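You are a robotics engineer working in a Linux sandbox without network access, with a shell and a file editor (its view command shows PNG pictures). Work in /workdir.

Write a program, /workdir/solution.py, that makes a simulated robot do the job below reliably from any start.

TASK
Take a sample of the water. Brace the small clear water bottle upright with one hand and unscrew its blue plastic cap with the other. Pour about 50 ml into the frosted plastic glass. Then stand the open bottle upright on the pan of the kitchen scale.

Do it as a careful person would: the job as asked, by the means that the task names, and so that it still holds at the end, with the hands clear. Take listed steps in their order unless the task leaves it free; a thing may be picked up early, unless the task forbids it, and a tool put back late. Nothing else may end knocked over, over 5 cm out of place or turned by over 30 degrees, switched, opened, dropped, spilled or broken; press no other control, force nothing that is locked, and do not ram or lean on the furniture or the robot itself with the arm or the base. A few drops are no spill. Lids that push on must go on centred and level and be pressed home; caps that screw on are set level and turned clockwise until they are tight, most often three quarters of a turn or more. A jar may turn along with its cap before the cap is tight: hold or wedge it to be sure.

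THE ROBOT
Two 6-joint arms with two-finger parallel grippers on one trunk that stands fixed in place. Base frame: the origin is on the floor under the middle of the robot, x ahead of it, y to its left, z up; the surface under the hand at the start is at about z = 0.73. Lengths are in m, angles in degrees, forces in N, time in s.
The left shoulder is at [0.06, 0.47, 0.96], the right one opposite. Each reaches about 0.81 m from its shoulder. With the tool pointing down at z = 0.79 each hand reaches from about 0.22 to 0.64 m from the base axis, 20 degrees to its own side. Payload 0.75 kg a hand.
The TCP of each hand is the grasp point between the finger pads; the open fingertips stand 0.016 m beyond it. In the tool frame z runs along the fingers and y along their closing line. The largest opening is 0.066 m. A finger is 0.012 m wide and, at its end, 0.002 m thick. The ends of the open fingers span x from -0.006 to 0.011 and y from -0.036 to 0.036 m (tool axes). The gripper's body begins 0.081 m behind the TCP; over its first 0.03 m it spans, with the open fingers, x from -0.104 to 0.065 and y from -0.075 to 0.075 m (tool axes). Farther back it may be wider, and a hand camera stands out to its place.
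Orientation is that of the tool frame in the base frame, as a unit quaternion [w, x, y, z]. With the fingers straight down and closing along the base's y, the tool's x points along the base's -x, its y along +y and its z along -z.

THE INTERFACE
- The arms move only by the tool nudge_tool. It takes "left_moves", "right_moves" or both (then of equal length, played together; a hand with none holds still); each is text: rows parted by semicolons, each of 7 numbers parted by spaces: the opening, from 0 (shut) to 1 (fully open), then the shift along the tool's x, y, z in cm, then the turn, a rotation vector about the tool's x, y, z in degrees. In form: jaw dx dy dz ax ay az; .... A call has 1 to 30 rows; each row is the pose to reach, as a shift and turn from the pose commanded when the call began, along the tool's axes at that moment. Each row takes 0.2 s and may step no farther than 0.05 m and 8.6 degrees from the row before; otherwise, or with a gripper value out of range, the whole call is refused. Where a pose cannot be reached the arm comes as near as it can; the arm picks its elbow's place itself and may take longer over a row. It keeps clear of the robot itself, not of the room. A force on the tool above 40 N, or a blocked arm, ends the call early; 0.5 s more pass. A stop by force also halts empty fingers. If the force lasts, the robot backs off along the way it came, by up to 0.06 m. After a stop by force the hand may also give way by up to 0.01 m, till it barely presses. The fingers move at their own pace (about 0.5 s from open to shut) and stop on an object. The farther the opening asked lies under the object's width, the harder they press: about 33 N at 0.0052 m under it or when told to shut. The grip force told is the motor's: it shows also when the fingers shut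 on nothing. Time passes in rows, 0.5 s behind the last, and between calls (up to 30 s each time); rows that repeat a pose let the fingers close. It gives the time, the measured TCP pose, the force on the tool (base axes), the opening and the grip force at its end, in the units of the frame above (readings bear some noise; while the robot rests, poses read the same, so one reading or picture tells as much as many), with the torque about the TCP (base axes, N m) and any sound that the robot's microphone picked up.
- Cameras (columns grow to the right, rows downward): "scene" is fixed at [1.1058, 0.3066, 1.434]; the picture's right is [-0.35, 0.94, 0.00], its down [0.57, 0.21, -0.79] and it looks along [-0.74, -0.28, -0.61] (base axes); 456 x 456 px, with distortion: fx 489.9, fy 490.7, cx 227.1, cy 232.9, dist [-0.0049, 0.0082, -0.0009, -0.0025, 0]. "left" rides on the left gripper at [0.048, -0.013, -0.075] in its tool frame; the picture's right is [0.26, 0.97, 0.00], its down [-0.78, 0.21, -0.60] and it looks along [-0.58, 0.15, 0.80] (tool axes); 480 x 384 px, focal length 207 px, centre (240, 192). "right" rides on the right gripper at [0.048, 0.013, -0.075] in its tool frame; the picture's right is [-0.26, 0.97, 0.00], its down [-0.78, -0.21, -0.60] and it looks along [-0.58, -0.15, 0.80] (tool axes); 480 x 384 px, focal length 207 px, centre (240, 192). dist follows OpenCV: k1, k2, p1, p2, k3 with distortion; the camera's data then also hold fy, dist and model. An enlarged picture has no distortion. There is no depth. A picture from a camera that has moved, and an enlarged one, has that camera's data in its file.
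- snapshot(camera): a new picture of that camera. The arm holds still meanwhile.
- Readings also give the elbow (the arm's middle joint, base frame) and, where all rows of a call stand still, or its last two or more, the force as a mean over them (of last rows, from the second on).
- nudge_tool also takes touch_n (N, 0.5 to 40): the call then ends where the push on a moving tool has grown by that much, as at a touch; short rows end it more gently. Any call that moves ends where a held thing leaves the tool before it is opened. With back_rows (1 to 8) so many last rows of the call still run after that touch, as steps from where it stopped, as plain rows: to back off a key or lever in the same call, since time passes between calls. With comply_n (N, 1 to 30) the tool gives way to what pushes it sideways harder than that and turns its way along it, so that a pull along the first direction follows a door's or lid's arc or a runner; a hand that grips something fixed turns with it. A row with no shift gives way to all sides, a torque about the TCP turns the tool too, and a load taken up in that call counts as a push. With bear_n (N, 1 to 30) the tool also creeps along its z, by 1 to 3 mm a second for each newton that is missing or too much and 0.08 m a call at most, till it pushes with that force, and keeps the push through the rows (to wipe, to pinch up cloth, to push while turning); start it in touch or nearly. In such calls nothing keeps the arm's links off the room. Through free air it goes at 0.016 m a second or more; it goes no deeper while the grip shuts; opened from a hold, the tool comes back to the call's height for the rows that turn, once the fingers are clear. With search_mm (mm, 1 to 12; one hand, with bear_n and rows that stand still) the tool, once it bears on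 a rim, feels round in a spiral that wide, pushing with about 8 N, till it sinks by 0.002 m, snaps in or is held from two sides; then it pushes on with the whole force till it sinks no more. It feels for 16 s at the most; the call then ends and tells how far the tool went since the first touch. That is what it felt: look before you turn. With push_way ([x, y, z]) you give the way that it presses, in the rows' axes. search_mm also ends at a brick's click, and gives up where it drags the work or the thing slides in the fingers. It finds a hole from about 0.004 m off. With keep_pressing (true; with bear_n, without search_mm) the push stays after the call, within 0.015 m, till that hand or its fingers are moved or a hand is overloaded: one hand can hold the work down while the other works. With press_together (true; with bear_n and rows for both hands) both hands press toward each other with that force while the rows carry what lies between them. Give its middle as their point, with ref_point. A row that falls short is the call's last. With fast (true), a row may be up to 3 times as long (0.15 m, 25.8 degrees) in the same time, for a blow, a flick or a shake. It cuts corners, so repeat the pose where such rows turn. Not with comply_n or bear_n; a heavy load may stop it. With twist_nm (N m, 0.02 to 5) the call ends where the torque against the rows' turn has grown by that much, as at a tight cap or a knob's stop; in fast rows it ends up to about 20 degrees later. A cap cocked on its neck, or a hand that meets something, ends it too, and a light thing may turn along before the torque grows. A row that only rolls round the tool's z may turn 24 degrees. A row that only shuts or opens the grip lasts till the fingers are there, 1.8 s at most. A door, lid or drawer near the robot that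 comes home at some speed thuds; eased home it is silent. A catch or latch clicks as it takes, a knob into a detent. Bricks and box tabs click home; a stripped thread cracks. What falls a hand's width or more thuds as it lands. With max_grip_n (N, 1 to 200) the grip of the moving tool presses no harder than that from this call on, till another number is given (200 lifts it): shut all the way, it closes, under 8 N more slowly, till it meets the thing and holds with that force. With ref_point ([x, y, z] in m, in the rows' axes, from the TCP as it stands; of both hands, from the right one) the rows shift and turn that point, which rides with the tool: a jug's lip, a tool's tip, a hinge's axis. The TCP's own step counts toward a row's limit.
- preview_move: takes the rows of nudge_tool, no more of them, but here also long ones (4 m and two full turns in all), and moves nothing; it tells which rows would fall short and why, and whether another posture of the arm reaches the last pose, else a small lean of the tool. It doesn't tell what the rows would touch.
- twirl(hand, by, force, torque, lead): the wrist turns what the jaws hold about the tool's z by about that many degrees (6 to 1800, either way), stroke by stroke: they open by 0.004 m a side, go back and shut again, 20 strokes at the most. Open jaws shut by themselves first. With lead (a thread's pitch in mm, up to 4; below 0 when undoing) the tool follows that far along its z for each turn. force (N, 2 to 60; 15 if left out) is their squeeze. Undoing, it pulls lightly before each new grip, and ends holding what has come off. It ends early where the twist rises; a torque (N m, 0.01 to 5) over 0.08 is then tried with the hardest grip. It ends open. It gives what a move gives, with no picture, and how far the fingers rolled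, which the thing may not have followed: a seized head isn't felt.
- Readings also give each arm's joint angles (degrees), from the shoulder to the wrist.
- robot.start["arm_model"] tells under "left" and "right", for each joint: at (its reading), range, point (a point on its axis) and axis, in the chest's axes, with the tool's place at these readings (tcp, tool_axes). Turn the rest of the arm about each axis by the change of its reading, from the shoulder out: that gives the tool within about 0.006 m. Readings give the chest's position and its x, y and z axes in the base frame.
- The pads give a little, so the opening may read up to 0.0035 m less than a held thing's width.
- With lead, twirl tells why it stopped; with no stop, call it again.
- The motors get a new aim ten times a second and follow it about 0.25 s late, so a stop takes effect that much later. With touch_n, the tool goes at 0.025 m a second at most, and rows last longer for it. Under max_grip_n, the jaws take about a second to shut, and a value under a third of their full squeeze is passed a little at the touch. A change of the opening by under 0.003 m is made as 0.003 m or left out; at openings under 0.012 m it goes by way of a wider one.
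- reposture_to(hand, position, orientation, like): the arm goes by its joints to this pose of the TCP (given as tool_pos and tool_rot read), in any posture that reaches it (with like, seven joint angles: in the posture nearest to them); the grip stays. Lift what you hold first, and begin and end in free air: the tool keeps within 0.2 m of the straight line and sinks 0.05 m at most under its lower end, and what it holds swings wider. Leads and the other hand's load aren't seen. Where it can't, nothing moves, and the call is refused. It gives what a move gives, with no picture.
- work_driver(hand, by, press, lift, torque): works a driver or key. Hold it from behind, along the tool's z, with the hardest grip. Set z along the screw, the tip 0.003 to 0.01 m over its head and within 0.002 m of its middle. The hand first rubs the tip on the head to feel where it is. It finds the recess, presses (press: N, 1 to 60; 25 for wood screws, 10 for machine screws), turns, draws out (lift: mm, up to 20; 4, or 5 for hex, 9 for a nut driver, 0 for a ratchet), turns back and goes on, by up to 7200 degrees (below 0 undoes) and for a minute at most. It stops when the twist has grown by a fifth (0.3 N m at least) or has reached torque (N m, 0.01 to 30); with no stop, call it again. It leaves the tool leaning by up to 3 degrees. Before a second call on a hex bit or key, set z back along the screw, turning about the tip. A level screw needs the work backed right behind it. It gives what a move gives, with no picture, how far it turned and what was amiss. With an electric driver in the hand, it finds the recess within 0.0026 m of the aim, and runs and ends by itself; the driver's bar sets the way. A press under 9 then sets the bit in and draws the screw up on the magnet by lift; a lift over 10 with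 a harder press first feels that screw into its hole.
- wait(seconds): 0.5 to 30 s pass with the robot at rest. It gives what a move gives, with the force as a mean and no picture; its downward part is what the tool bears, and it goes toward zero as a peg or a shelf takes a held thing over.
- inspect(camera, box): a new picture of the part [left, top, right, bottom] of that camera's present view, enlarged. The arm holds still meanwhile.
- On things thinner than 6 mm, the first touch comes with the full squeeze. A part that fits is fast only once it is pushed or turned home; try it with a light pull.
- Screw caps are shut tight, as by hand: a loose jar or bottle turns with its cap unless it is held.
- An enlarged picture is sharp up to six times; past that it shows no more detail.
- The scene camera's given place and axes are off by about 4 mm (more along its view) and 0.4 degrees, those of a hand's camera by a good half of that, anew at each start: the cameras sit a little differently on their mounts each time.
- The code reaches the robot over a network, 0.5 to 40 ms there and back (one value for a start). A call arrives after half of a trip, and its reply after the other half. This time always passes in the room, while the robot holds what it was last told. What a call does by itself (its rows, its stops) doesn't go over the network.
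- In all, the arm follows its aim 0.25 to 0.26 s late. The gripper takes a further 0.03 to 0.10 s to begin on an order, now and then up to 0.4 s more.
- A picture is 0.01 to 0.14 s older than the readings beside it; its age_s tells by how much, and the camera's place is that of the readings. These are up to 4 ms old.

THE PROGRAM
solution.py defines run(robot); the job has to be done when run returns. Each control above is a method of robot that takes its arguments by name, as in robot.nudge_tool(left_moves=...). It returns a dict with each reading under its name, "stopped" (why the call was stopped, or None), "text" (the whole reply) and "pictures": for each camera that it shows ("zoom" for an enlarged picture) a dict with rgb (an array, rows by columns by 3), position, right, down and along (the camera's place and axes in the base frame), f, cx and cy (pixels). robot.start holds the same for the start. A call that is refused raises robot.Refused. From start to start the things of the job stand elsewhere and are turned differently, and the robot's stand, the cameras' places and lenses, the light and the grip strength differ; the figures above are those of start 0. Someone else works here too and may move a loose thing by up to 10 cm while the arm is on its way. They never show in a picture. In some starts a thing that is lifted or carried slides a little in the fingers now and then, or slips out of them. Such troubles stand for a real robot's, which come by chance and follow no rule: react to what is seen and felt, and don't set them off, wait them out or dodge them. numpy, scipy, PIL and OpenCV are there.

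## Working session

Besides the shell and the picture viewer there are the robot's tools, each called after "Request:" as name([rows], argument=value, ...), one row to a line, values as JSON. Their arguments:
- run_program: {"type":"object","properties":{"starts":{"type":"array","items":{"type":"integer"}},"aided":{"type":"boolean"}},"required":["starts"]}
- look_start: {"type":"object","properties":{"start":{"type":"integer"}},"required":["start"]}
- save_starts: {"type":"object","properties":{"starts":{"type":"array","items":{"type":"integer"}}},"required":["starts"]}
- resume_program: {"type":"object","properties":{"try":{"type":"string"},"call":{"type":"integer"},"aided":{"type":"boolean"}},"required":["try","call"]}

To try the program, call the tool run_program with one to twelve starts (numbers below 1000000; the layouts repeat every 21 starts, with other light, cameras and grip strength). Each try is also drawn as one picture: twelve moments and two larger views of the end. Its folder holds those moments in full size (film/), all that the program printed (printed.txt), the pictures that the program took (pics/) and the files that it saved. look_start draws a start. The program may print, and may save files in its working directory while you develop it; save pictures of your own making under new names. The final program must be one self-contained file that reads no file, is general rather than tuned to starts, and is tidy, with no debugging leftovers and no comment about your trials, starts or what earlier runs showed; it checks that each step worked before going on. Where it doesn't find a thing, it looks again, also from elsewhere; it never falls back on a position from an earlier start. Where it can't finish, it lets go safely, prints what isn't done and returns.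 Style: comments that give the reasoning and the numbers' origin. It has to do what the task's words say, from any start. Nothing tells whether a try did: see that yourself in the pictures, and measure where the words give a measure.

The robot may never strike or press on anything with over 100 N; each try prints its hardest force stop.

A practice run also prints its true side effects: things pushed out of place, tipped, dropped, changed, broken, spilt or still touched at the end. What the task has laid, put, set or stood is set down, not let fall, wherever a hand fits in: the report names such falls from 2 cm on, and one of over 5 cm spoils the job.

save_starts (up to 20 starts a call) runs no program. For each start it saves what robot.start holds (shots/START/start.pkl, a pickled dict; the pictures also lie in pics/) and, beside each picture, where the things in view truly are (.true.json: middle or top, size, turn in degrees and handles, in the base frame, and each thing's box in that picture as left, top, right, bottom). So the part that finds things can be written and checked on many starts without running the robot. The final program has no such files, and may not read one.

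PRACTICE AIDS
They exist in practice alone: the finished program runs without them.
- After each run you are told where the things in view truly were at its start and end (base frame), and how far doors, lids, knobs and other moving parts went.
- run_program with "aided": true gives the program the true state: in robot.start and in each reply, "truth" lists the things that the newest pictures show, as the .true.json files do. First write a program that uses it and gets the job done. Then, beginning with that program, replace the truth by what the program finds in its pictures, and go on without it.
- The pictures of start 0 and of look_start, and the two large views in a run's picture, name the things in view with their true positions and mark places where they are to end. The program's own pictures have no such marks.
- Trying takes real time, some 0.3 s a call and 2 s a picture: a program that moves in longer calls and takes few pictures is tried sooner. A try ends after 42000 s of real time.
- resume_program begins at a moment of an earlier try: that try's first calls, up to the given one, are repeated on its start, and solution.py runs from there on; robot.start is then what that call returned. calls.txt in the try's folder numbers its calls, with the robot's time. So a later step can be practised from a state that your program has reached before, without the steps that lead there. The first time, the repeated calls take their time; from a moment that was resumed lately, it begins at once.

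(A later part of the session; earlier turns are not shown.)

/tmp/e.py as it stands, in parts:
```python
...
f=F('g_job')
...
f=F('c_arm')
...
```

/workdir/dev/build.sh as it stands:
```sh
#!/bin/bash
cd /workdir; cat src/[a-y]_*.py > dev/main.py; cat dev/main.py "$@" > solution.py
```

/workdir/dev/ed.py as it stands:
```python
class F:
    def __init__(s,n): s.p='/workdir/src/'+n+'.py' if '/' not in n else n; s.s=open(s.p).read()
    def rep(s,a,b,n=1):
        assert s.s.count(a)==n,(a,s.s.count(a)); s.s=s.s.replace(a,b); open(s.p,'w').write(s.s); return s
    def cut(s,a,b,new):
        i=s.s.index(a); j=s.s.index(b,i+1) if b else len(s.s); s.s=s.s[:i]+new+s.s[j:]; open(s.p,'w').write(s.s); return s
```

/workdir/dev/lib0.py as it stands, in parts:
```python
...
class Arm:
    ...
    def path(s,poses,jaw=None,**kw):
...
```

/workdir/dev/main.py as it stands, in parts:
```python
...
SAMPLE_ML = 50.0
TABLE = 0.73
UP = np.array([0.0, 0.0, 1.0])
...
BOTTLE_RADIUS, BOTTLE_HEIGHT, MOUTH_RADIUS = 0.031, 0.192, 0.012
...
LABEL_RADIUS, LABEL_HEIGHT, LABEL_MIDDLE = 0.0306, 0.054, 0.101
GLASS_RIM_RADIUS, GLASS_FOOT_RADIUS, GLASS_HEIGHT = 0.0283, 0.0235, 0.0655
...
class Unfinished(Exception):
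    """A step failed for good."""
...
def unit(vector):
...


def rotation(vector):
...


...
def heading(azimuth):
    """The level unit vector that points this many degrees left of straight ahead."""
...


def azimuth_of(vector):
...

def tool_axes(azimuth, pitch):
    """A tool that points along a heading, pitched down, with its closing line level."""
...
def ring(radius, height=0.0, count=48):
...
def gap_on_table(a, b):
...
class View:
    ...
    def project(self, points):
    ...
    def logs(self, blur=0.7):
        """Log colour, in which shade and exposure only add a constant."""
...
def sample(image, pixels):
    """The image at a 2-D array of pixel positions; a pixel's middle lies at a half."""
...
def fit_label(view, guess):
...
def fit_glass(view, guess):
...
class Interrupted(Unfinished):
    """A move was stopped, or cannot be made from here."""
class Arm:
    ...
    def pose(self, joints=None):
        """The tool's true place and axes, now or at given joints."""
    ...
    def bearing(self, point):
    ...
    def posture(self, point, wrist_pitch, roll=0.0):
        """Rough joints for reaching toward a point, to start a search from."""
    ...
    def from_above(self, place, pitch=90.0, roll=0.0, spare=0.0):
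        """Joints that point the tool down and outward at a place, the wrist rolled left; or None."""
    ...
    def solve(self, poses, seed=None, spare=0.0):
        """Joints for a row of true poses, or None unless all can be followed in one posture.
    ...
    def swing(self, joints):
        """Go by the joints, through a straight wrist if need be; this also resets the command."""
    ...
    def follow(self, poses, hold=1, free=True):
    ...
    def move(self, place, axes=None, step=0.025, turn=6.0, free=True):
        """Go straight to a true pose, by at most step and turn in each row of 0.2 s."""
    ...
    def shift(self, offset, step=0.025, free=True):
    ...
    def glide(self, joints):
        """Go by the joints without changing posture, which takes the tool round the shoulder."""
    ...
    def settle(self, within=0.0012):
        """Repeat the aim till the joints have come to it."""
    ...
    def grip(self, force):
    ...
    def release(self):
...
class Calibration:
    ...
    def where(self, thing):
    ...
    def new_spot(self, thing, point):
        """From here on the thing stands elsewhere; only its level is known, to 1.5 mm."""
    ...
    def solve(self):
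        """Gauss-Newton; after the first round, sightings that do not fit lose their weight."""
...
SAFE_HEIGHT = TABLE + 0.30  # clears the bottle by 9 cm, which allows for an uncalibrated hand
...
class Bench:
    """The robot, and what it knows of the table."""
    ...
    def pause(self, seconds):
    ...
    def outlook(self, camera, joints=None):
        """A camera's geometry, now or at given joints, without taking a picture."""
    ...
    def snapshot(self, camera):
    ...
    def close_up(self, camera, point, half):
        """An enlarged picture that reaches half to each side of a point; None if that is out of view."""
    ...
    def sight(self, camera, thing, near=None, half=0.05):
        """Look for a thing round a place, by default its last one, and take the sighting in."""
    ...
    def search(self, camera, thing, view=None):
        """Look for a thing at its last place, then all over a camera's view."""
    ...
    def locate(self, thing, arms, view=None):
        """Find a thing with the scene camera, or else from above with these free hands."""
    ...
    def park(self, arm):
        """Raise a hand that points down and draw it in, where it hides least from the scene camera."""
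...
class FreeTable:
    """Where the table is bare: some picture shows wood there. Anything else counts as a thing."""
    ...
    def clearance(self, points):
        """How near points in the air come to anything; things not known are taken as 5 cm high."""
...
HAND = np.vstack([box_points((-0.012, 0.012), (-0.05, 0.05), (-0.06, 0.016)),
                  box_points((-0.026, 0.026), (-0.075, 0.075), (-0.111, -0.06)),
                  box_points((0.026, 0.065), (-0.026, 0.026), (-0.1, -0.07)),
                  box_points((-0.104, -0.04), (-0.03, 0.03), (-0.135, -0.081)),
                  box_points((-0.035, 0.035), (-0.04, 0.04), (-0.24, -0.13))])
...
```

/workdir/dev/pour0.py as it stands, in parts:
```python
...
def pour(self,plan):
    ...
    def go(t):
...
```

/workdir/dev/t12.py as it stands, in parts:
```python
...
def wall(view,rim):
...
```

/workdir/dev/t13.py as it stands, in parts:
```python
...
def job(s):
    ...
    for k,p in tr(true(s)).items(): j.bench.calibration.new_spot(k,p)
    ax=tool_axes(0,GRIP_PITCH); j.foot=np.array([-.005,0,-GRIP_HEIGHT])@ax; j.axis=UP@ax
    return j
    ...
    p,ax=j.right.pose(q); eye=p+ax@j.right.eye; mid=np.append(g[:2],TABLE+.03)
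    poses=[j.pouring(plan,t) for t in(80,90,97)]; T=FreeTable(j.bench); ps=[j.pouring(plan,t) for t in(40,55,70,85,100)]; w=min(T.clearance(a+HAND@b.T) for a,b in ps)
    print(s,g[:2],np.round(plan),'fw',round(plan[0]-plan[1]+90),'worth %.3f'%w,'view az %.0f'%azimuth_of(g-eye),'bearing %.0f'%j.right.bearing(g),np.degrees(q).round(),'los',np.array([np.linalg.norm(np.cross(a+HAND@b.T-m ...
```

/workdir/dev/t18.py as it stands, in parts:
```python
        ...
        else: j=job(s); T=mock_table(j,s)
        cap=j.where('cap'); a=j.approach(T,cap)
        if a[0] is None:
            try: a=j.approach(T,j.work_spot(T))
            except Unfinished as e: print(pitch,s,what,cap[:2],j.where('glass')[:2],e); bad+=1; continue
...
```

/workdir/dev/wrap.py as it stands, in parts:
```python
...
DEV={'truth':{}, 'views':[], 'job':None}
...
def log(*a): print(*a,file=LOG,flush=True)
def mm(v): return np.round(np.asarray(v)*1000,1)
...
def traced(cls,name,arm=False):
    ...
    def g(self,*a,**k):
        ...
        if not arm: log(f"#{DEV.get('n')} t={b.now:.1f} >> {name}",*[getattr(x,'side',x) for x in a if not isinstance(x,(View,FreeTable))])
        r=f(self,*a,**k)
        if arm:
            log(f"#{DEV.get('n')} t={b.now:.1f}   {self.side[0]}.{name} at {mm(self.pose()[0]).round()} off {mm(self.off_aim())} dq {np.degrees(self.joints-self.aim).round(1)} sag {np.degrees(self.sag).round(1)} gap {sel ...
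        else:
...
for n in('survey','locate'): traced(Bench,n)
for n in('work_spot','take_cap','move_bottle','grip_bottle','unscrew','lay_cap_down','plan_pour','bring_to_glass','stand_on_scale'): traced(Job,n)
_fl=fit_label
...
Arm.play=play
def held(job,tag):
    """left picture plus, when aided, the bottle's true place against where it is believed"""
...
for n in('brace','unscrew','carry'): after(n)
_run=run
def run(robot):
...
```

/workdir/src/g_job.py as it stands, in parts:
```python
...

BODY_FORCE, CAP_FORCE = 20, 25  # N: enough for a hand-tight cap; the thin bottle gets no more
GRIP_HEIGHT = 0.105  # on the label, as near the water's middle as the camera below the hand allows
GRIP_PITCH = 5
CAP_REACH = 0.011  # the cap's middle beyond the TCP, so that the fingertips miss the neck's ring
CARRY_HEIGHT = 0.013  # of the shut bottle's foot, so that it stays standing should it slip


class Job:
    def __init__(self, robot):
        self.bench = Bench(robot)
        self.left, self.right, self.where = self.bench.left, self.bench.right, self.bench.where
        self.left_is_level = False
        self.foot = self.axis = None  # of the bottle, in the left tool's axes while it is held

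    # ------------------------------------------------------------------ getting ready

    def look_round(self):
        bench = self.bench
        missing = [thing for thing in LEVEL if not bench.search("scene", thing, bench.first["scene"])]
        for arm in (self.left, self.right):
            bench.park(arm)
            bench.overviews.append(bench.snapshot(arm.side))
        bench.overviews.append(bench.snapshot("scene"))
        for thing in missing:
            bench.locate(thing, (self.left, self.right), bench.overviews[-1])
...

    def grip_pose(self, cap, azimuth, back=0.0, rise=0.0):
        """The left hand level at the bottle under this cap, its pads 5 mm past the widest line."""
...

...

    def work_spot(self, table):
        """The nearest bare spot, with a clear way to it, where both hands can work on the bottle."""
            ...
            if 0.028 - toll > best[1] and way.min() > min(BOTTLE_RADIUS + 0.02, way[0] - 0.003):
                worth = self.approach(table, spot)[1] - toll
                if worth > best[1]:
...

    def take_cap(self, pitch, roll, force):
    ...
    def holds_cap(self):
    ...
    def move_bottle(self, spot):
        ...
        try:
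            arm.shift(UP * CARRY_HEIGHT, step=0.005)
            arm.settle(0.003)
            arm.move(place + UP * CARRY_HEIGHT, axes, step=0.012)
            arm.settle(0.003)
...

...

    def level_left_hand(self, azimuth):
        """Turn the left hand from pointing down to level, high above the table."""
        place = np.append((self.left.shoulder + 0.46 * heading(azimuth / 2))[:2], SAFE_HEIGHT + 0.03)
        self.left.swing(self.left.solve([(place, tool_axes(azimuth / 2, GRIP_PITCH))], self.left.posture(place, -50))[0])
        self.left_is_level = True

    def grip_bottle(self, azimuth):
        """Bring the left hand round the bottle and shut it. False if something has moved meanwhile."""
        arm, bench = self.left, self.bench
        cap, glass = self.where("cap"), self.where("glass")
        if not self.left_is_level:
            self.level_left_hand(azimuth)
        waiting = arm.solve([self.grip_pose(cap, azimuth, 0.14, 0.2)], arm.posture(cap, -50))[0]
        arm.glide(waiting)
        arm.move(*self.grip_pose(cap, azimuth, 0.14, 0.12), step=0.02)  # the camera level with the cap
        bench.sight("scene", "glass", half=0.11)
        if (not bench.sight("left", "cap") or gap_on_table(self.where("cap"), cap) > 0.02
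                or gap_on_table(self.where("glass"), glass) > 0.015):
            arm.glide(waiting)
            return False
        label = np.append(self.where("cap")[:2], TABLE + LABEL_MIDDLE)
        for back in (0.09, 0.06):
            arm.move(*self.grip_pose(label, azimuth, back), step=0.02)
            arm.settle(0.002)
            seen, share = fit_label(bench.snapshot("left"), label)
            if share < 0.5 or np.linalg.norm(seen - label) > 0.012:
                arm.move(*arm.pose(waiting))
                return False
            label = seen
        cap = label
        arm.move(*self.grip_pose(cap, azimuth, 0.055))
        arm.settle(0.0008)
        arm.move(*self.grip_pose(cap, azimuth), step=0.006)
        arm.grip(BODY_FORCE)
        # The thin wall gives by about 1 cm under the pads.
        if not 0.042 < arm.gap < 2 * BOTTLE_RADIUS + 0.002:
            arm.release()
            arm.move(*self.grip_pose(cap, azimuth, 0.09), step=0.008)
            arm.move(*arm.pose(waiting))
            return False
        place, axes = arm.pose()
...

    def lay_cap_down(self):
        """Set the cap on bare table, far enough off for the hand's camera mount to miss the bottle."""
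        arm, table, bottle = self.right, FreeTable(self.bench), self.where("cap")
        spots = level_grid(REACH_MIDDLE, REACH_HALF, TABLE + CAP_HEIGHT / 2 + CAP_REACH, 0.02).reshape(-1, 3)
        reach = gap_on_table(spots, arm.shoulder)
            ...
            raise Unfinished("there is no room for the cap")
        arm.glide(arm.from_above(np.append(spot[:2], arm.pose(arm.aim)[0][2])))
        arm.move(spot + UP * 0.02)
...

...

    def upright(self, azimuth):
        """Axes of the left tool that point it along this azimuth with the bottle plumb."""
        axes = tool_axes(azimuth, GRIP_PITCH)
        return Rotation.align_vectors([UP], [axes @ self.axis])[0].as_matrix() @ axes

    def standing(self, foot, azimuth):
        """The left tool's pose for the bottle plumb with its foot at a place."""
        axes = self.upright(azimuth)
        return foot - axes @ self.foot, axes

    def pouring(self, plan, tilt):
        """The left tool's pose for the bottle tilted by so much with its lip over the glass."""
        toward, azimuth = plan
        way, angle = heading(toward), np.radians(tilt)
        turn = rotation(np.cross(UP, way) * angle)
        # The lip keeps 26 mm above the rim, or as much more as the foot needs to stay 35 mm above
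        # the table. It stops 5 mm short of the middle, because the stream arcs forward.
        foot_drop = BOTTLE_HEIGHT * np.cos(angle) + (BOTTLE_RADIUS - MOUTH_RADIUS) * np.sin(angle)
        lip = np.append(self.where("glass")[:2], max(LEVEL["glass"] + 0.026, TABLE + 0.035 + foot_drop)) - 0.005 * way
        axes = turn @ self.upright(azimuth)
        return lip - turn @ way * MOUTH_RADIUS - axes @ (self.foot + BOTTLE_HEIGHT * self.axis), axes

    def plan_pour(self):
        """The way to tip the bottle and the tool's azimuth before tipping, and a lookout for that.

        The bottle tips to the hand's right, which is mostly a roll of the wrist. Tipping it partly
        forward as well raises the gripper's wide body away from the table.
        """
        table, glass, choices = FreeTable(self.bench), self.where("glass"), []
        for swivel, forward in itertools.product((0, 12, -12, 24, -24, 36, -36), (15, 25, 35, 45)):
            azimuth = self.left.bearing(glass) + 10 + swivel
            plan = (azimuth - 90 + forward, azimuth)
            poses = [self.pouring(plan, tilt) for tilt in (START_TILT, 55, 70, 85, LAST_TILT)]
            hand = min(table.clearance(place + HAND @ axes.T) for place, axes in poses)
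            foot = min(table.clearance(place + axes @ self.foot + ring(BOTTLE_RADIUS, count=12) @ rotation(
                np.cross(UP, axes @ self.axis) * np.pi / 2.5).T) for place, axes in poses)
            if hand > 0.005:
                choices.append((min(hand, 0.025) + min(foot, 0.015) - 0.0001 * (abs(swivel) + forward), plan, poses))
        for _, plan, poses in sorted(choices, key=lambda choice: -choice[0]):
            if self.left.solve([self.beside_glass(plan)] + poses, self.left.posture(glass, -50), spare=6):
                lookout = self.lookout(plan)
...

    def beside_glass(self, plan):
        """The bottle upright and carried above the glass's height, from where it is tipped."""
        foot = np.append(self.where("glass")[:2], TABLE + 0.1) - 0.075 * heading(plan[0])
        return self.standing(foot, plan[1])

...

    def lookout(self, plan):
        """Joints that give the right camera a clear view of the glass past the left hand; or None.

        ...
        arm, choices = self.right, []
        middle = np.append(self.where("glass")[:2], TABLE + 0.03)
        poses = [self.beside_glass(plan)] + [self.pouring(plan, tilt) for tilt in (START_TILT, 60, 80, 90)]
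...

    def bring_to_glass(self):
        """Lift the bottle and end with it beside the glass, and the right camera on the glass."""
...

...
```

View /workdir/dev/v.png

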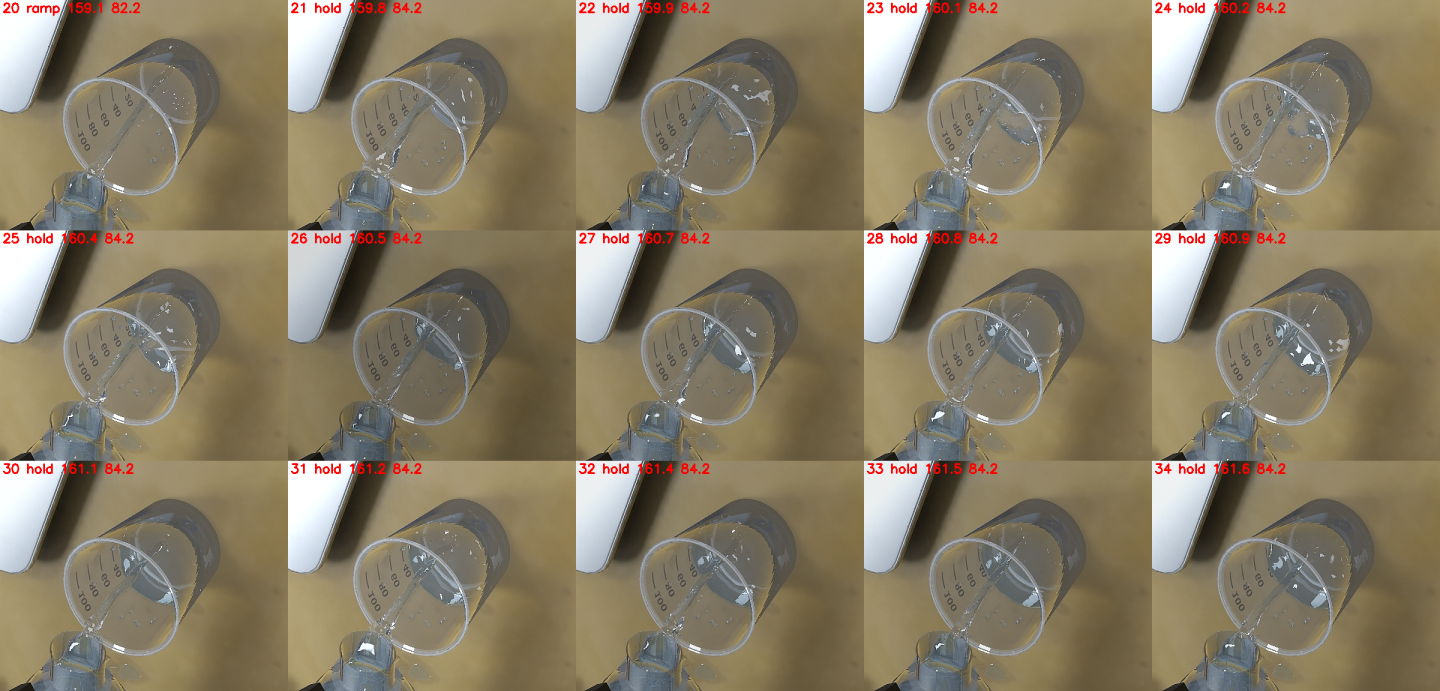

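```bash
cd /workdir && python3 - <<'E'
import sys; sys.path.insert(0,'dev')
from ed import F
open('src/f_water.py','w').write('''# ---------------------------------------------------------------------------------- the held bottle

class Hold:
    """Where the bottle sits in the left hand, in the tool's axes, followed by the print on its label.

    Between the pads it can only slide along x and z, tip about y, and spin.
    """

    def __init__(self, bench, foot):
        self.bench, self.gap = bench, bench.left.gap
        place, axes = bench.left.pose()
        self.foot, self.axis = (foot - place) @ axes, UP @ axes
        self.slide = self.tip = 0.0
        self.first_axis = self.axis
        self.middle = self.foot + LABEL_MIDDLE * self.axis
        # The wall that faces the camera, unrolled, so that letters keep their shape as they slide.
        side = unit(np.cross(self.axis, bench.left.eye - self.middle))
        angles, heights = np.meshgrid(np.radians(np.arange(-62, 62, 0.4)), np.arange(-0.05, 0.032, 0.0002))
        self.wall = heights[..., None] * self.axis + LABEL_RADIUS * (
            np.cos(angles)[..., None] * np.cross(side, self.axis) + np.sin(angles)[..., None] * side)
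        marks, traits = self.marks_in(self.look())
        printed = np.abs(marks @ self.axis) < LABEL_HEIGHT / 2 - 0.002
        self.marks, self.traits = marks[printed], traits[printed]

    def look(self):
        """A picture of the left camera, placed in the tool's axes."""
        view = self.bench.snapshot("left")
        place, axes = self.bench.left.pose(view.joints)
        view.position, view.axes = (view.position - place) @ axes, axes.T @ view.axes
        return view

    def marks_in(self, view):
        """Small marks on the unrolled wall and their looks. The blue print shows best in red."""
        red = sample(view.logs()[..., 0], view.project(self.middle + self.wall))
        ink = np.uint8(np.clip(128 + 250 * (red - cv2.GaussianBlur(red, (0, 0), 14)), 0, 255))
        keys, traits = cv2.SIFT_create(contrastThreshold=0.01).detectAndCompute(ink, None)
        return sample(self.wall, np.array([[key.pt for key in keys]]) + 0.5)[0], traits

    def measure(self):
        """Slide along x and z, tip and spin since the grip; None if too few marks are found again."""
        view = self.look()
        marks, traits = self.marks_in(view)
        pairs = [(best.queryIdx, best.trainIdx) for best, second in cv2.BFMatcher().knnMatch(self.traits, traits, 2)
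                 if best.distance < 0.8 * second.distance]
        if len(pairs) < 8:
            return None
        before, now = self.marks[np.array(pairs)[:, 0]], marks[np.array(pairs)[:, 1]]
        shifts = now - before
        agree = max(np.linalg.norm(shifts[:, None] - shifts, axis=-1) < 0.004, key=np.sum)
        if agree.sum() < 8:
            return None

        def misses(change):
            turned = before[agree] @ (rotation([0, change[2], 0]) @ rotation(change[3] * self.first_axis)).T
            pixels = view.project(self.middle + [change[0], 0, change[1]] + turned)
            # What the marks leave open is drawn toward no change: a pixel counts as 3 mm or 3 degrees.
            return np.append(pixels - view.project(self.middle + now[agree]), change[1:] / [0.003, 0.05, 0.2])

        return least_squares(misses, [np.median(shifts[agree, 0]), 0, 0, 0], x_scale=[1e-3, 1e-3, 0.03, 0.03],
                             loss="cauchy").x

    def update(self):
        gap = self.bench.left.gap
        if gap < self.gap - 0.004:
            # The pads have come onto the shoulder, which begins 30 mm above them, or onto the neck.
            change = [np.interp(gap, (2 * MOUTH_RADIUS, self.gap), (0.06, 0.025)), 0.0, 0.0]
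        else:
            change = self.measure()
        if change is not None:
            self.slide, self.tip = np.hypot(*change[:2]), abs(np.degrees(change[2]))
            self.axis = rotation([0, change[2], 0]) @ self.first_axis
            self.foot = self.middle + [change[0], 0, change[1]] - LABEL_MIDDLE * self.axis


# ---------------------------------------------------------------------------------- the water

# The glass's floor and its printed marks: ml, and height above its foot.
MARK_ML, MARK_HEIGHT = (0, 20, 40, 60, 80, 100), (0.002, 0.0148, 0.0266, 0.0377, 0.0481, 0.0579)
THIN_STREAM = 7.0  # ml a second in a stream that just shows


class Gauge:
    """Reads the water on the glass's far wall, which the right camera sees through the opening.

    Water turns whatever is behind it bluer, by 0.2 to 0.3 in log colour, while shade and exposure
    leave the ratio of blue to red alone. So each picture is compared with one of the dry glass.
    """

    HEIGHTS = np.arange(0.002, 0.054, 0.0005)

    def __init__(self, bench):
        self.bench, self.volume = bench, 0.0
        # The dry pictures are renewed as the bottle comes near; the oldest is from before any drop.
        self.dry, self.readings = collections.deque(maxlen=4), []
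        self.rim = self.wall = self.open = None

    def aim(self):
        """Take up the glass from where the right camera is now."""
        self.rim = self.bench.where("glass")
        eye = self.bench.outlook("right").position - self.rim
        heights, angles = self.HEIGHTS[:, None], np.radians(azimuth_of(-eye) + np.arange(-56, 57, 2))
        radius = np.interp(heights, (0, GLASS_HEIGHT), (GLASS_FOOT_RADIUS, GLASS_RIM_RADIUS)) - 0.0007
        self.wall = np.stack(np.broadcast_arrays(
            radius * np.cos(angles), radius * np.sin(angles), heights - GLASS_HEIGHT), axis=-1)
        at_rim = self.wall + (eye - self.wall) * self.wall[..., 2:] / (self.wall[..., 2:] - eye[2])
        self.open = np.linalg.norm(at_rim, axis=-1) < GLASS_RIM_RADIUS - 0.002
        if self.volume < 5:
            self.dry.clear()
            self.dry.append(self.look()[0])

    def look(self):
        """How blue the far wall is, and the time of that picture."""
        for _ in range(2):
            view = self.bench.close_up("right", self.rim - UP * 0.02, 0.055)
            taken = self.bench.now - view.age
            rim, share = fit_glass(view, self.rim)
            if share > 0.45 and gap_on_table(rim, self.bench.where("glass")) < 0.012:
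                self.rim, logs = rim, sample(view.logs(1.0), view.project(rim + self.wall))
                return logs[..., 2] - logs[..., 0], taken
        raise Interrupted("the glass has moved or is hidden")

    def measure(self):
        """Note the ml in the glass; tells whether a stream runs into it."""
        blueness, taken = self.look()
        rows = self.open.sum(axis=1) >= 12
        wet = ((np.abs(blueness - self.dry[0]) > 0.07) & self.open)[rows].sum(axis=1)
        # The stream wets up to a third of a row; the waves' middle is where 60% of it are wet.
        top = np.argmax(np.cumsum(np.append(0, wet / self.open[rows].sum(axis=1) - 0.6)))
        self.volume = np.interp(self.HEIGHTS[rows][top - 1], MARK_HEIGHT, MARK_ML) if top else 0.0
        running = top + 10 >= len(wet) or np.percentile(wet[top + 8:], 30) >= 3
        self.readings.append((taken, self.volume))
        if self.volume < 3 and not running:
            self.dry.append(blueness)
        return running

    def read(self):
        """The ml in the glass and the ml a second that come, from a line through the last 1.5 s."""
        running = self.measure()
        times, volumes = np.transpose([pair for pair in self.readings if pair[0] > self.bench.now - 1.6])
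        if len(times) < 4:
            return self.volume, THIN_STREAM * running
        flow, volume = np.polyfit(times - self.bench.now, volumes, 1)
        return volume, max(flow, 1.0 * running)

    def at_rest(self):
        """The ml in the glass once the waves have died down."""
        self.readings.clear()
        for seconds in (0.8, 0.2, 0.2):
            self.bench.pause(seconds)
            self.measure()
        return np.median(np.array(self.readings)[:, 1])


''')
J=F('g_job')
J.cut('BODY_FORCE, CAP_FORCE','    # ------------------------------------------------------------------ getting ready','''BODY_FORCE, CAP_FORCE = 20, 25  # N: enough for a hand-tight cap; the thin bottle gets no more
GRIP_HEIGHT = 0.105  # on the label, as near the water's middle as the camera below the hand allows
GRIP_PITCH = 10  # takes the wrist 2 cm over the glass, should that stand behind the hand
CAP_REACH = 0.011  # the cap's middle beyond the TCP, so that the fingertips miss the neck's ring
LOW_CARRY = 0.013  # of the shut bottle's foot: just clear, since it hangs by its cap alone
HIGH_CARRY = 0.1  # of the open bottle's foot: 3 cm over the glass
START_TILT, LAST_TILT = 40, 100  # a nearly full bottle begins to pour at 50, an empty one ends at 100
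STOP_LAG = 0.65  # s that water still comes: the arm's delay of 0.25, tipping back, and the fall


def on_table(point, height=0.0):
    return np.append(point[:2], TABLE + height)


class Job:
    def __init__(self, robot):
        self.bench = Bench(robot)
        self.left, self.right, self.where = self.bench.left, self.bench.right, self.bench.where
        self.left_is_level = False
        self.hold = None  # while the left hand has the bottle
        self.spot = self.azimuth = None  # where the left hand took it, and from which way
        self.gauge = Gauge(self.bench)

''')
J.cut('    def grip_pose','    def work_spot','''    def grip_pose(self, foot, azimuth, back=0.0, rise=0.0):
        """The left hand nearly level at the bottle on this foot, its pads 5 mm past the widest line."""
        return foot + UP * (GRIP_HEIGHT + rise) + heading(azimuth) * (0.005 - back), tool_axes(azimuth, GRIP_PITCH)

    def way_in(self, table, foot, spare):
        """The best azimuth for the left hand to come to a bottle on this foot or leave it, and its worth.

        The worth is the hand's clearance up to 28 mm, less a little for a turned wrist.
        """
        best = (None, 0.0)
        for swivel in (0, 10, -10, 20, -20, 30, -30):
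            azimuth = self.left.bearing(foot) + swivel
            low = [self.grip_pose(foot, azimuth, back) for back in (0.0, 0.045, 0.09)]
            high = [self.grip_pose(foot, azimuth, rise=HIGH_CARRY), self.grip_pose(foot, azimuth, 0.14, 0.2)]
            worth = min(0.028, *(table.clearance(place + HAND @ axes.T) for place, axes in low)) - 0.0002 * abs(swivel)
            if worth > best[1] and self.left.solve(low + high, self.left.posture(foot, -50), spare):
                best = (azimuth, worth)
        return best

    def approach(self, table, cap, wanted):
        """The way in to the bottle under this cap, if it is worth enough and the cap can be turned there."""
        if self.right.from_above(cap + UP * 0.09, spare=6) is not None:
            azimuth, worth = self.way_in(table, on_table(cap), spare=8)
            if worth > wanted:
                return azimuth, worth
        return None, -np.inf

''')
J.rep('worth = self.approach(table, spot)[1] - toll','worth = self.approach(table, spot, 0.008)[1] - toll')
J.rep('''            arm.shift(UP * CARRY_HEIGHT, step=0.005)''','''            arm.shift(UP * LOW_CARRY, step=0.005)''')
J.rep('place + UP * CARRY_HEIGHT','place + UP * LOW_CARRY')
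J.cut('    def level_left_hand','    def lay_cap_down','''    def level_left_hand(self, azimuth):
        """Turn the left hand from pointing down to level, high above the table."""
        arm, place = self.left, on_table(self.left.shoulder + 0.46 * heading(azimuth / 2), SAFE_HEIGHT - TABLE + 0.03)
        arm.swing(arm.solve([(place, tool_axes(azimuth / 2, GRIP_PITCH))], arm.posture(place, -50))[0])
        self.left_is_level = True

    def sight_label(self, foot):
        """The foot of the upright bottle whose label the left camera shows near this foot; or None."""
        view = self.bench.snapshot("left")
        for aside in (0.0, 0.015, -0.015):
            label, share = fit_label(view, foot + UP * LABEL_MIDDLE + aside * self.left.pose()[1][:, 1])
            if share > 0.55 and gap_on_table(label, foot) < 0.03 and abs(label[2] - LABEL_MIDDLE - foot[2]) < 0.009:
                return np.append(label[:2], foot[2])
        return None

    def close_on_bottle(self, foot, azimuth):
        """Come up to the bottle, steering by its label, and shut the left hand. False if it is not there."""
        arm = self.left
        for back in (0.09, 0.06):
            arm.move(*self.grip_pose(foot, azimuth, back), step=0.02)
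            arm.settle(0.002)
            foot = self.sight_label(foot)
            if foot is None:
                return False
        arm.move(*self.grip_pose(foot, azimuth, 0.055))
        arm.settle(0.0008)
        arm.move(*self.grip_pose(foot, azimuth), step=0.006)
        arm.grip(BODY_FORCE)
        # The thin wall gives by about 1 cm under the pads.
        if not 0.042 < arm.gap < 2 * BOTTLE_RADIUS + 0.002:
            arm.release()
            arm.move(*self.grip_pose(foot, azimuth, 0.09), step=0.008)
            return False
        self.hold, self.spot, self.azimuth = Hold(self.bench, foot), foot, azimuth
        return True

    def grip_bottle(self, azimuth):
        """Bring the left hand down behind the bottle and take it, unless something has moved meanwhile."""
        arm, bench = self.left, self.bench
        foot, glass = on_table(self.where("cap")), self.where("glass")
        if not self.left_is_level:
            self.level_left_hand(azimuth)
        waiting = arm.solve([self.grip_pose(foot, azimuth, 0.14, 0.2)], arm.posture(foot, -50))[0]
        arm.glide(waiting)
        try:
            arm.move(*self.grip_pose(foot, azimuth, 0.14, 0.12), step=0.02)  # the camera level with the cap
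            bench.sight("scene", "glass", half=0.11)
            if (bench.sight("left", "cap") and gap_on_table(self.where("cap"), foot) < 0.02
                    and gap_on_table(self.where("glass"), glass) < 0.015):
                self.close_on_bottle(on_table(self.where("cap")), azimuth)
        finally:
            if self.hold is None:
                arm.move(*arm.pose(waiting))

    def brace(self):
        """End with the left hand holding the bottle on the table, where the right can reach its cap."""
        wanted = 0.016
        for attempt in range(6):
            if attempt:
                self.bench.locate("cap", (self.right,))
                self.bench.locate("glass", (self.right,))
            table = FreeTable(self.bench)
            azimuth = self.approach(table, self.where("cap"), wanted)[0]
            if azimuth is None:
                if self.left_is_level:
                    self.level_left_hand(0.0)
                try:
                    self.move_bottle(self.work_spot(table))
                finally:
                    self.bench.park(self.right)
                wanted = 0.005  # there is no better spot than this one
            else:
                self.grip_bottle(azimuth)
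                if self.hold:
                    return
        raise Unfinished("the left hand gets no hold of the bottle")

    def unscrew(self):
        """Turn the cap left by nearly the wrist's whole range, till a light pull lifts it off."""
        arm, loose = self.right, False
        self.bench.calibration.new_spot("cap", self.spot)  # the grip may have shifted it a little
        for force in (CAP_FORCE, CAP_FORCE, 33, 33, 33):  # 33 N is all that the fingers have
            if not self.take_cap(90, -160, force):
                if loose:
                    return print("the cap has slipped out of the right hand")
                continue
            place, axes = arm.pose(arm.aim)
            try:
                # The thread lifts the cap by about 2.5 mm in a turn.
                arm.follow([(place + UP * 0.0025 * angle / 360, rotation(UP * np.radians(angle)) @ axes)
                            for angle in np.linspace(0, 320, 44)[1:]], free=False)
                before, held = arm.pose()[0], self.left.pose()[0]
                arm.shift(UP * 0.014, step=0.003, free=False)
                if self.holds_cap() and (arm.pose()[0] - before - (self.left.pose()[0] - held))[2] > 0.007:
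                    loose = True
                    arm.shift(UP * 0.05, step=0.012)
                    if self.holds_cap():
                        return
                else:
                    arm.move(before, step=0.004, free=False)
            except Interrupted as trouble:
                print("gripping the cap anew:", trouble)
            arm.release()
            arm.move(place + UP * 0.09)
        raise Unfinished("the cap does not come off")

''')
J.rep('''        arm, table, bottle = self.right, FreeTable(self.bench), self.where("cap")
''','''        arm, table, bottle = self.right, FreeTable(self.bench), self.spot
        if not self.holds_cap():
            return self.bench.park(arm)
''')
J.rep('arm.glide(arm.from_above(np.append(spot[:2], arm.pose(arm.aim)[0][2])))','arm.glide(arm.from_above(on_table(spot, BOTTLE_HEIGHT + 0.07)))')
J.cut('    def upright(','    def plan_pour','''    def upright(self, azimuth):
        """Axes of the left tool that point it along this azimuth with the bottle plumb."""
        axes = tool_axes(azimuth, GRIP_PITCH)
        return Rotation.align_vectors([UP], [axes @ self.hold.axis])[0].as_matrix() @ axes

    def standing(self, foot, azimuth):
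        """The left tool's pose for the bottle plumb with its foot at a place."""
        axes = self.upright(azimuth)
        return foot - axes @ self.hold.foot, axes

    def held_foot(self):
        place, axes = self.left.pose()
        return place + axes @ self.hold.foot

    def carry(self, pose):
        """Move the open bottle upright, at 8 cm a second, which keeps the water calm."""
        self.left.move(*pose, step=0.016, turn=4)

    def check_hold(self):
        """Small slides are made up for; from 15 mm on the pads come near the bottle's shoulder."""
        self.hold.update()
        if self.hold.slide > 0.015 or self.hold.tip > 12:
            raise Interrupted("the bottle has slipped")

    def lift(self):
        """Raise the open bottle, looking at its seat on the way, and take it anew if it has slipped."""
        for _ in range(4):
            try:
                for height in (0.0, 0.03, HIGH_CARRY):
                    foot = self.held_foot()
                    if height > 0 and foot[2] < TABLE + height - 0.01:
                        self.carry(self.standing(on_table(foot, height), azimuth_of(self.left.pose()[1][:, 2])))
                        self.left.settle(0.004)
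                    self.check_hold()
                return
            except Interrupted as trouble:
                print("taking the bottle anew:", trouble)
                self.put_back()
                if not self.close_on_bottle(self.spot, self.azimuth):
                    raise Unfinished("the bottle does not stand where it left the hand") from None
        raise Unfinished("the bottle keeps slipping")

    def set_down(self, foot, azimuth):
        """Lower the bottle till its foot bears, and let go."""
        arm, height = self.left, self.held_foot()[2] - foot[2]
        if height > 0.03:
            self.carry(self.standing(foot + UP * 0.025, azimuth))
            arm.settle(0.002)
        arm.move(*self.standing(foot - UP * 0.006, azimuth), step=0.004, turn=2, free=False)
        self.let_go_of_bottle()

    def let_go_of_bottle(self):
        """Open the left hand and draw it straight back, as the fingers clear the wall by only 2 mm."""
        self.left.release()
        self.hold = None
        self.left.shift(-0.09 * heading(azimuth_of(self.left.pose(self.left.aim)[1][:, 2])) + UP * 0.005, step=0.008)

    def put_back(self):
        """Stand the bottle where it was taken from, if the left hand still has it."""
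        self.hold.update()
        if self.left.gap < MOUTH_RADIUS:
            return self.let_go_of_bottle()
        foot = self.held_foot()
        if gap_on_table(foot, self.spot) > 0.03:
            for place in (foot, self.spot):
                self.carry(self.standing(on_table(place, HIGH_CARRY), self.azimuth))
        self.set_down(self.spot, self.azimuth)

    def withdraw(self):
        """Take the empty left hand up and back, clear of everything."""
        place, axes = self.left.pose(self.left.aim)
        self.left.move(on_table(place - 0.04 * axes[:, 2], SAFE_HEIGHT - TABLE))

    # ------------------------------------------------------------------ pouring

    def pouring(self, plan, tilt):
        """The left tool's pose for the bottle tilted by so much with its lip over the glass."""
        toward, azimuth = plan
        way, angle = heading(toward), np.radians(tilt)
        turn = rotation(np.cross(UP, way) * angle)
        # The lip keeps 26 mm above the rim, or as much more as the foot needs to stay 35 mm above
        # the table. It stops short of the middle by what the stream arcs forward, at 0.09 m/s.
        foot_drop = BOTTLE_HEIGHT * np.cos(angle) + (BOTTLE_RADIUS - MOUTH_RADIUS) * np.sin(angle)
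        fall = max(0.026, 0.035 + foot_drop - GLASS_HEIGHT)
        lip = on_table(self.where("glass"), GLASS_HEIGHT + fall) - way * 0.09 * np.sqrt(2 * fall / 9.81)
        axes = turn @ self.upright(azimuth)
        return lip - turn @ way * MOUTH_RADIUS - axes @ (self.hold.foot + BOTTLE_HEIGHT * self.hold.axis), axes

    def beside_glass(self, plan):
        """The bottle upright and carried above the glass's height, from where it is tipped."""
        return self.standing(on_table(self.where("glass"), HIGH_CARRY) - 0.075 * heading(plan[0]), plan[1])

''')
J.rep('''            foot = min(table.clearance(place + axes @ self.foot + ring(BOTTLE_RADIUS, count=12) @ rotation(
                np.cross(UP, axes @ self.axis) * np.pi / 2.5).T) for place, axes in poses)
''','''            foot = min(table.clearance(place + edge @ axes.T) for place, axes in poses)
''')
J.rep('''self.where("glass"), []
        for swivel, forward''','''self.where("glass"), []
        edge = self.hold.foot + ring(BOTTLE_RADIUS, count=12) @ self.upright(0.0)  # of the bottle's foot
        for swivel, forward''')
J.cut('''    def beside_glass(self, plan):
        """The bottle upright and carried above the glass's height, from where it is tipped."""
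        foot =''','    def lookout','')
J.rep('middle = np.append(self.where("glass")[:2], TABLE + 0.03)','middle = on_table(self.where("glass"), 0.03)')
J.cut('    def bring_to_glass',None,'''    def pour(self):
        """Bring the bottle and the right camera to the glass, fill that, and right the bottle again."""
        bench = self.bench
        self.lift()
        bench.search("scene", "glass")
        glass, (plan, lookout) = self.where("glass"), self.plan_pour()
        self.carry(self.beside_glass(plan))
        try:
            self.right.glide(lookout)
            self.right.settle(0.004)
            if not bench.search("right", "glass"):
                bench.locate("glass", (self.right,))
                raise Interrupted("the glass was not under the bottle")
            if gap_on_table(self.where("glass"), glass) > 0.015:
                raise Interrupted("the glass has moved")
            self.check_hold()
            try:
                self.left.move(*self.pouring(plan, START_TILT), step=0.012, turn=5)
                self.left.settle(0.003)
                self.gauge.aim()
                print(f"poured {self.fill(plan):.0f} ml")
            finally:
                self.tip_back(plan, START_TILT)
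                self.left.move(*self.beside_glass(plan), step=0.015, turn=5)
        finally:
            bench.park(self.right)

    def tip_back(self, plan, tilt):
        """Come back to this tilt by 7 degrees a row, with the lip kept over the glass for the last drops."""
        now = np.degrees(np.arccos(min(1.0, (self.left.pose(self.left.aim)[1] @ self.hold.axis)[2])))
        if now > tilt + 1:
            tilts = np.linspace(now, tilt, int(np.ceil((now - tilt) / 7.5)) + 1)[1:]
            self.left.follow([self.pouring(plan, each) for each in tilts], hold=0)

    def fill(self, plan):
        """Tip step by step till the water runs, and tip back just before it reaches the mark.

        Past the first drops each degree lets up to 15 ml more out, and 4 degrees give 10 ml a second.
        """
        tilt, stepped = START_TILT, self.bench.now
        while tilt < LAST_TILT:
            volume, flow = self.gauge.read()
            missing = SAMPLE_ML - volume
            if missing < 0.5 + flow * STOP_LAG:
                tilt = max(tilt - 14, START_TILT - 10)
                self.tip_back(plan, tilt)
                volume = self.gauge.at_rest()
                if volume > SAMPLE_ML - 5:  # the least that can be added is about 7 ml
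                    return volume
            elif flow < 1 or (missing > 4 * flow and self.bench.now > stepped + 1):
                if flow < 1 and tilt % 10 == 0:
                    self.check_hold()
                tilt += 2 if missing > 25 else 1
                self.left.follow([self.pouring(plan, tilt)], hold=0)
                stepped = self.bench.now
            else:
                self.bench.pause(0.1)
        raise Unfinished(f"the bottle gave only {self.gauge.volume:.0f} ml")

    # ------------------------------------------------------------------ finishing

    def stand_on_scale(self):
        bench = self.bench
        self.lift()
        bench.locate("scale", (self.right,))
        pan = self.where("scale")
        azimuth = self.way_in(FreeTable(bench), pan, spare=4)[0]
        if azimuth is None:
            raise Unfinished("the left hand has no way to the scale")
        self.carry(self.standing(on_table(pan, HIGH_CARRY), azimuth))
        self.check_hold()
        bench.sight("scene", "scale", half=0.11)
        if gap_on_table(self.where("scale"), pan) > 0.015:
            raise Interrupted("the scale has moved")
        self.set_down(self.where("scale"), azimuth)
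        self.left.move(*self.grip_pose(self.where("scale"), azimuth, 0.09))
        foot = self.sight_label(self.where("scale"))
        self.withdraw()
        if foot is None:
            raise Unfinished("the bottle is not seen upright on the pan")

    def give_up(self):
        """Set down whatever is held and take the hands away, as far as that can be done."""
        def clear_right_hand():
            if self.hold and self.holds_cap():
                self.lay_cap_down()
            self.right.release()
            self.bench.park(self.right)

        def clear_left_hand():
            if self.hold:
                self.put_back()
            self.withdraw()

        for step in (clear_right_hand, clear_left_hand):
            try:
                persist(step)
            except Unfinished as trouble:
                print("a hand could not be cleared:", trouble)


def persist(step, tries=5):
    """Do a step, and begin it again whenever it is interrupted."""
    for _ in range(tries - 1):
        try:
            return step()
        except Interrupted as trouble:
            print("trying again:", trouble)
    return step()


def run(robot):
    job = Job(robot)
    steps = {"finding the things": job.look_round, "bracing the bottle": job.brace,
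             "unscrewing the cap": job.unscrew, "laying the cap down": job.lay_cap_down,
             "pouring the sample": job.pour, "standing the bottle on the scale": job.stand_on_scale}
    for done, step in enumerate(steps.values()):
        try:
            persist(step)
        except Exception as trouble:  # whatever went wrong, the bottle must not stay in the air
            print(f"giving up: {trouble}. Not done: {', '.join(list(steps)[done:])}")
            return job.give_up()
    print("done")
''')
E
grep -n "self.foot\|self.axis" src/g_job.py
```

```text
(no output)
```

```bash
cd /workdir && python3 - <<'E'
import sys; sys.path.insert(0,'dev')
from ed import F
J=F('g_job')
J.cut('    def lift(self)','    def set_down','''    def lift(self):
        """Raise the open bottle, looking at its seat on the way, and take it anew if it has slipped."""
        for _ in range(4):
            if self.hold is None and not self.close_on_bottle(self.spot, self.azimuth):
                raise Unfinished("the bottle does not stand where it left the hand")
            try:
                self.check_hold()
                for height in (0.03, HIGH_CARRY):
                    foot = self.held_foot()
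                    if foot[2] < TABLE + height - 0.01:
                        self.carry(self.standing(on_table(foot, height), azimuth_of(self.left.pose()[1][:, 2])))
                        self.left.settle(0.004)
                        self.check_hold()
                return
            except Interrupted as trouble:
                print("taking the bottle anew:", trouble)
                self.put_back()
        raise Unfinished("the bottle keeps slipping")

''')
J.rep('''        bench = self.bench
        self.lift()
        bench.search("scene", "glass")''','''        bench = self.bench
        if self.gauge.volume > ENOUGH_ML:
            return
        self.lift()
        bench.search("scene", "glass")''')
J.rep('if volume > SAMPLE_ML - 5:  # the least that can be added is about 7 ml','if volume > ENOUGH_ML:')
J.rep('STOP_LAG = 0.65','ENOUGH_ML = SAMPLE_ML - 4  # the least that can be added is about 8 ml\nSTOP_LAG = 0.65')
J.rep('''        self.set_down(self.where("scale"), azimuth)
        self.left.move(*self.grip_pose(self.where("scale"), azimuth, 0.09))
        foot = self.sight_label(self.where("scale"))
''','''        self.spot, self.azimuth = self.where("scale"), azimuth
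        self.set_down(self.spot, azimuth)
        self.left.move(*self.grip_pose(self.spot, azimuth, 0.09))
        foot = self.sight_label(self.spot)
''')
J.rep('''            if self.hold is None:
                arm.move(*arm.pose(waiting))''','''            if self.hold is None:
                arm.release()
                arm.move(*arm.pose(waiting))''')
J.rep('''                if loose:
                    return print("the cap has slipped out of the right hand")
''','''                if loose:
                    print("the cap has slipped out of the right hand")
                    return
''')
W=F('/workdir/dev/wrap.py')
W.rep("('work_spot','take_cap','move_bottle','grip_bottle','unscrew','lay_cap_down','plan_pour','bring_to_glass','stand_on_scale')","('work_spot','take_cap','move_bottle','grip_bottle','close_on_bottle','unscrew','lay_cap_down','lift','put_back','set_down','plan_pour','pour','stand_on_scale','give_up')")
W.rep("        r=f(self,*a,**k)\n        if arm:","""        try: r=f(self,*a,**k)
        except Unfinished as e: log('   RAISE',name,e); raise
        except Exception: log(traceback.format_exc()); raise
        if arm:""")
W.cut('def held(job,tag)','_run=run','''_look=Hold.look
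def look(self):
    v=_look(self); DEV['views'].append(('hold',v,self.middle,self.first_axis,DEV['truth'].get('still water bottle'))); return v
Hold.look=look
_upd=Hold.update; _meas=Hold.measure
def measure(self):
    DEV['m']=r=_meas(self); return r
Hold.measure=measure
def update(self):
    DEV['m']=None; _upd(self); t=DEV['truth'].get('still water bottle'); m=DEV['m']
    p,R=self.bench.left.pose(); mid=p+R@(self.foot+.096*self.axis); a=R@self.axis
    log('HELD #',DEV['n'],'gap',self.bench.left.gap,'marks',len(self.marks),'change',*([None] if m is None else [mm(m[:2]),np.degrees(m[2:]).round(1)]),*(['true-believed in tool',mm((np.array(t['centre'])-mid)@R),'tilt',t['tilt'],'believed',np.degrees(np.arccos(min(1,a[2]))).round(1)] if t else []))
Hold.update=update
_cu=Bench.close_up
def close_up(self,camera,point,half):
    v=_cu(self,camera,point,half); DEV['zoom']=v; return v
Bench.close_up=close_up
_rd=Gauge.read; _ar=Gauge.at_rest; _gm=Gauge.measure
def gm(self):
    DEV['run']=r=_gm(self); return r
Gauge.measure=gm
def rd(self):
    r=_rd(self); j=DEV['job']; DEV['tilt']=np.degrees(np.arccos((j.left.pose()[1]@j.hold.axis)[2]))
    log('GAUGE #%d t=%.2f tilt %.1f V %.1f run %d fit %.1f flow %.1f'%(DEV['n'],self.bench.now,DEV['tilt'],self.volume,DEV['run'],*r)); DEV['read']=r; return r
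Gauge.read=rd
def ar(self):
    r=_ar(self); log('REST',round(r,1),np.round(np.array(self.readings)[:,1],1),'after',np.round(DEV['read'],1),'lag %.2f'%((r-DEV['read'][0])/max(DEV['read'][1],.1)),'tilt %.1f'%DEV['tilt'])
    cv2.imwrite('rest.png',DEV['zoom'].rgb[...,::-1]); return r
Gauge.at_rest=ar
_ji=Job.__init__
def ji(self,robot): _ji(self,robot); DEV['job']=self
Job.__init__=ji
''')
T=F('/workdir/dev/t13.py')
T.rep("j.foot=np.array([-.005,0,-GRIP_HEIGHT])@ax; j.axis=UP@ax","j.hold=R(); j.hold.foot=np.array([-.005,0,-GRIP_HEIGHT])@ax; j.hold.axis=UP@ax")
T.rep("poses=[j.pouring(plan,t) for t in(80,90,97)];","print('scale way',j.way_in(FreeTable(j.bench),j.where('scale'),4),end=' '); poses=[j.pouring(plan,t) for t in(80,90,97)];")
E
dev/build.sh dev/wrap.py; python3 dev/t13.py | sed 's/np.float64//g' | cut -c1-200; sed -i 's/j.approach(T,cap)/j.approach(T,cap,.016)/; s/j.approach(T,j.work_spot(T))/j.approach(T,j.work_spot(T),.005)/' dev/t18.py;  python3 dev/t18.py 10
```

```text
scale way ((-20.401663535817587), 0.026000000000000002) 0 [0.501 0.269] [-72. -27.] fw 45 worth 0.023 view az 89 bearing 59 [ 49.  46.  51.   1.  33. 159.] los [0.059 0.05  0.044] 0.3s
scale way ((-10.394560438427984), 0.024) 1 [0.492 0.242] [-109.  -54.] fw 35 worth 0.010 view az 49 bearing 59 [57. 43. 45.  3. 62. 84.] los [0.054 0.047 0.042] 0.5s
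scale way ((-42.6071234867911), 0.026000000000000002) 2 [0.393 0.204] [-84. -29.] fw 35 worth 0.025 view az 74 bearing 64 [ 65.  38.  49.  -1.  83. -85.] los [0.054 0.047 0.042] 0.2s
scale way ((-32.61185212735326), 0.028) 3 [0.376 0.169] [-55. -10.] fw 45 worth 0.017 view az 104 bearing 64 [ 54.  48.  31.  -1.  91. -85.] los [0.057 0.048 0.043] 0.2s
scale way ((-6.151656363419903), 0.022) 4 [0.452 0.172] [-60. -15.] fw 45 worth 0.027 view az 99 bearing 59 [ 50.  46.  38.  -3.  67. -85.] los [0.057 0.049 0.043] 0.2s
scale way ((-30.395790737139855), 0.028) 5 [0.394 0.16 ] [-88. -33.] fw 35 worth 0.025 view az 72 bearing 62 [ 63.  28.  66.  -1.  76. -85.] los [0.056 0.049 0.044] 0.2s
scale way ((-32.61185212735326), 0.028) 6 [0.387 0.165] [-88. -33.] fw 35 worth 0.025 view az 73 bearing 63 [ 64.  29.  66.  -1.  76. -84.] los [0.057 0.05  0.044] 0.2s
scale way ((-36.156618275740904), 0.028) 7 [0.357 0.   ] [-103.  -48.] fw 35 worth 0.025 view az 58 bearing 58 [56.  7. 98. -0. 75. -2.] los [0.056 0.05  0.044] 0.2s
scale way ((-42.6360959880086), 0.026000000000000002) 8 [0.464 0.132] [-85. -30.] fw 35 worth 0.025 view az 76 bearing 56 [ 54.  29.  66.  -2.  65. -84.] los [0.057 0.05  0.045] 0.2s
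scale way ((-28.78318826238504), 0.028) 9 [0.348 0.144] [-94. -39.] fw 35 worth 0.025 view az 65 bearing 65 [64. 32. 60.  0. 88. -1.] los [0.055 0.048 0.043] 0.2s
scale way ((-32.62870513925161), 0.028) 10 [0.353 0.18 ] [-90. -35.] fw 35 worth 0.025 view az 66 bearing 66 [65. 42. 42.  0. 96. -1.] los [0.052 0.045 0.04 ] 0.2s
scale way ((-6.1701982831621365), 0.022) 11 [0.441 0.177] [-61. -16.] fw 45 worth 0.027 view az 100 bearing 60 [ 51.  44.  40.  -3.  66. -84.] los [0.058 0.05  0.044] 0.2s
scale way ((-36.156618275740904), 0.028) 12 [0.362 0.029] [-91. -46.] fw 45 worth 0.027 view az 69 bearing 59 [ 61.   3. 103.  -2.  64. -82.] los [0.058 0.049 0.044] 0.2s
scale way ((-36.158446580248935), 0.028) 13 [0.419 0.054] [-94. -39.] fw 35 worth 0.025 view az 66 bearing 56 [ 57.  13.  90.  -1.  67. -83.] los [0.056 0.049 0.044] 0.2s
scale way ((-36.158446580248935), 0.028) 14 [0.36  0.031] [-101.  -46.] fw 35 worth 0.025 view az 59 bearing 59 [57. 13. 90. -0. 77. -2.] los [0.056 0.049 0.044] 0.2s
scale way ((-36.14982650749527), 0.028) 15 [0.326 0.076] [-103.  -58.] fw 45 worth 0.025 view az 64 bearing 64 [62. 17. 84. -0. 79. -2.] los [0.063 0.056 0.048] 0.2s
scale way ((-32.61451386760167), 0.028) 16 [0.365 0.202] [-86. -31.] fw 35 worth 0.025 view az 76 bearing 66 [ 67.  35.  55.  -1.  80. -85.] los [0.058 0.051 0.045] 0.2s
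scale way ((-56.17019828316214), (0.02152118217249328)) 17 [0.455 0.156] [-83. -28.] fw 35 worth 0.025 view az 78 bearing 58 [ 55.  33.  59.  -2.  68. -84.] los [0.057 0.051 0.045] 0.2s
scale way ((-46.16340886759156), 0.026000000000000002) 18 [0.395 0.131] [-90. -35.] fw 35 worth 0.025 view az 71 bearing 61 [ 62.  23.  74.  -1.  73. -84.] los [0.057 0.051 0.045] 0.2s
scale way ((-36.1683723312143), 0.028) 19 [ 0.452 -0.067] [-109.  -44.] fw 25 worth 0.023 view az 46 bearing 46 [44.  9. 96.  0. 75. -2.] los [0.049 0.044 0.04 ] 0.2s
scale way ((-30.394560438427984), 0.028) 20 [0.462 0.113] [-87. -32.] fw 35 worth 0.025 view az 75 bearing 55 [ 53.  26.  71.  -2.  63. -84.] los [0.058 0.051 0.045] 0.2s
10 bad 0 [28. 28. 26. 28. 28. 28. 28. 16. 26. 28. 26. 24. 20. 26. 20. 26. 26. 24. 24. 26. 28.]
```

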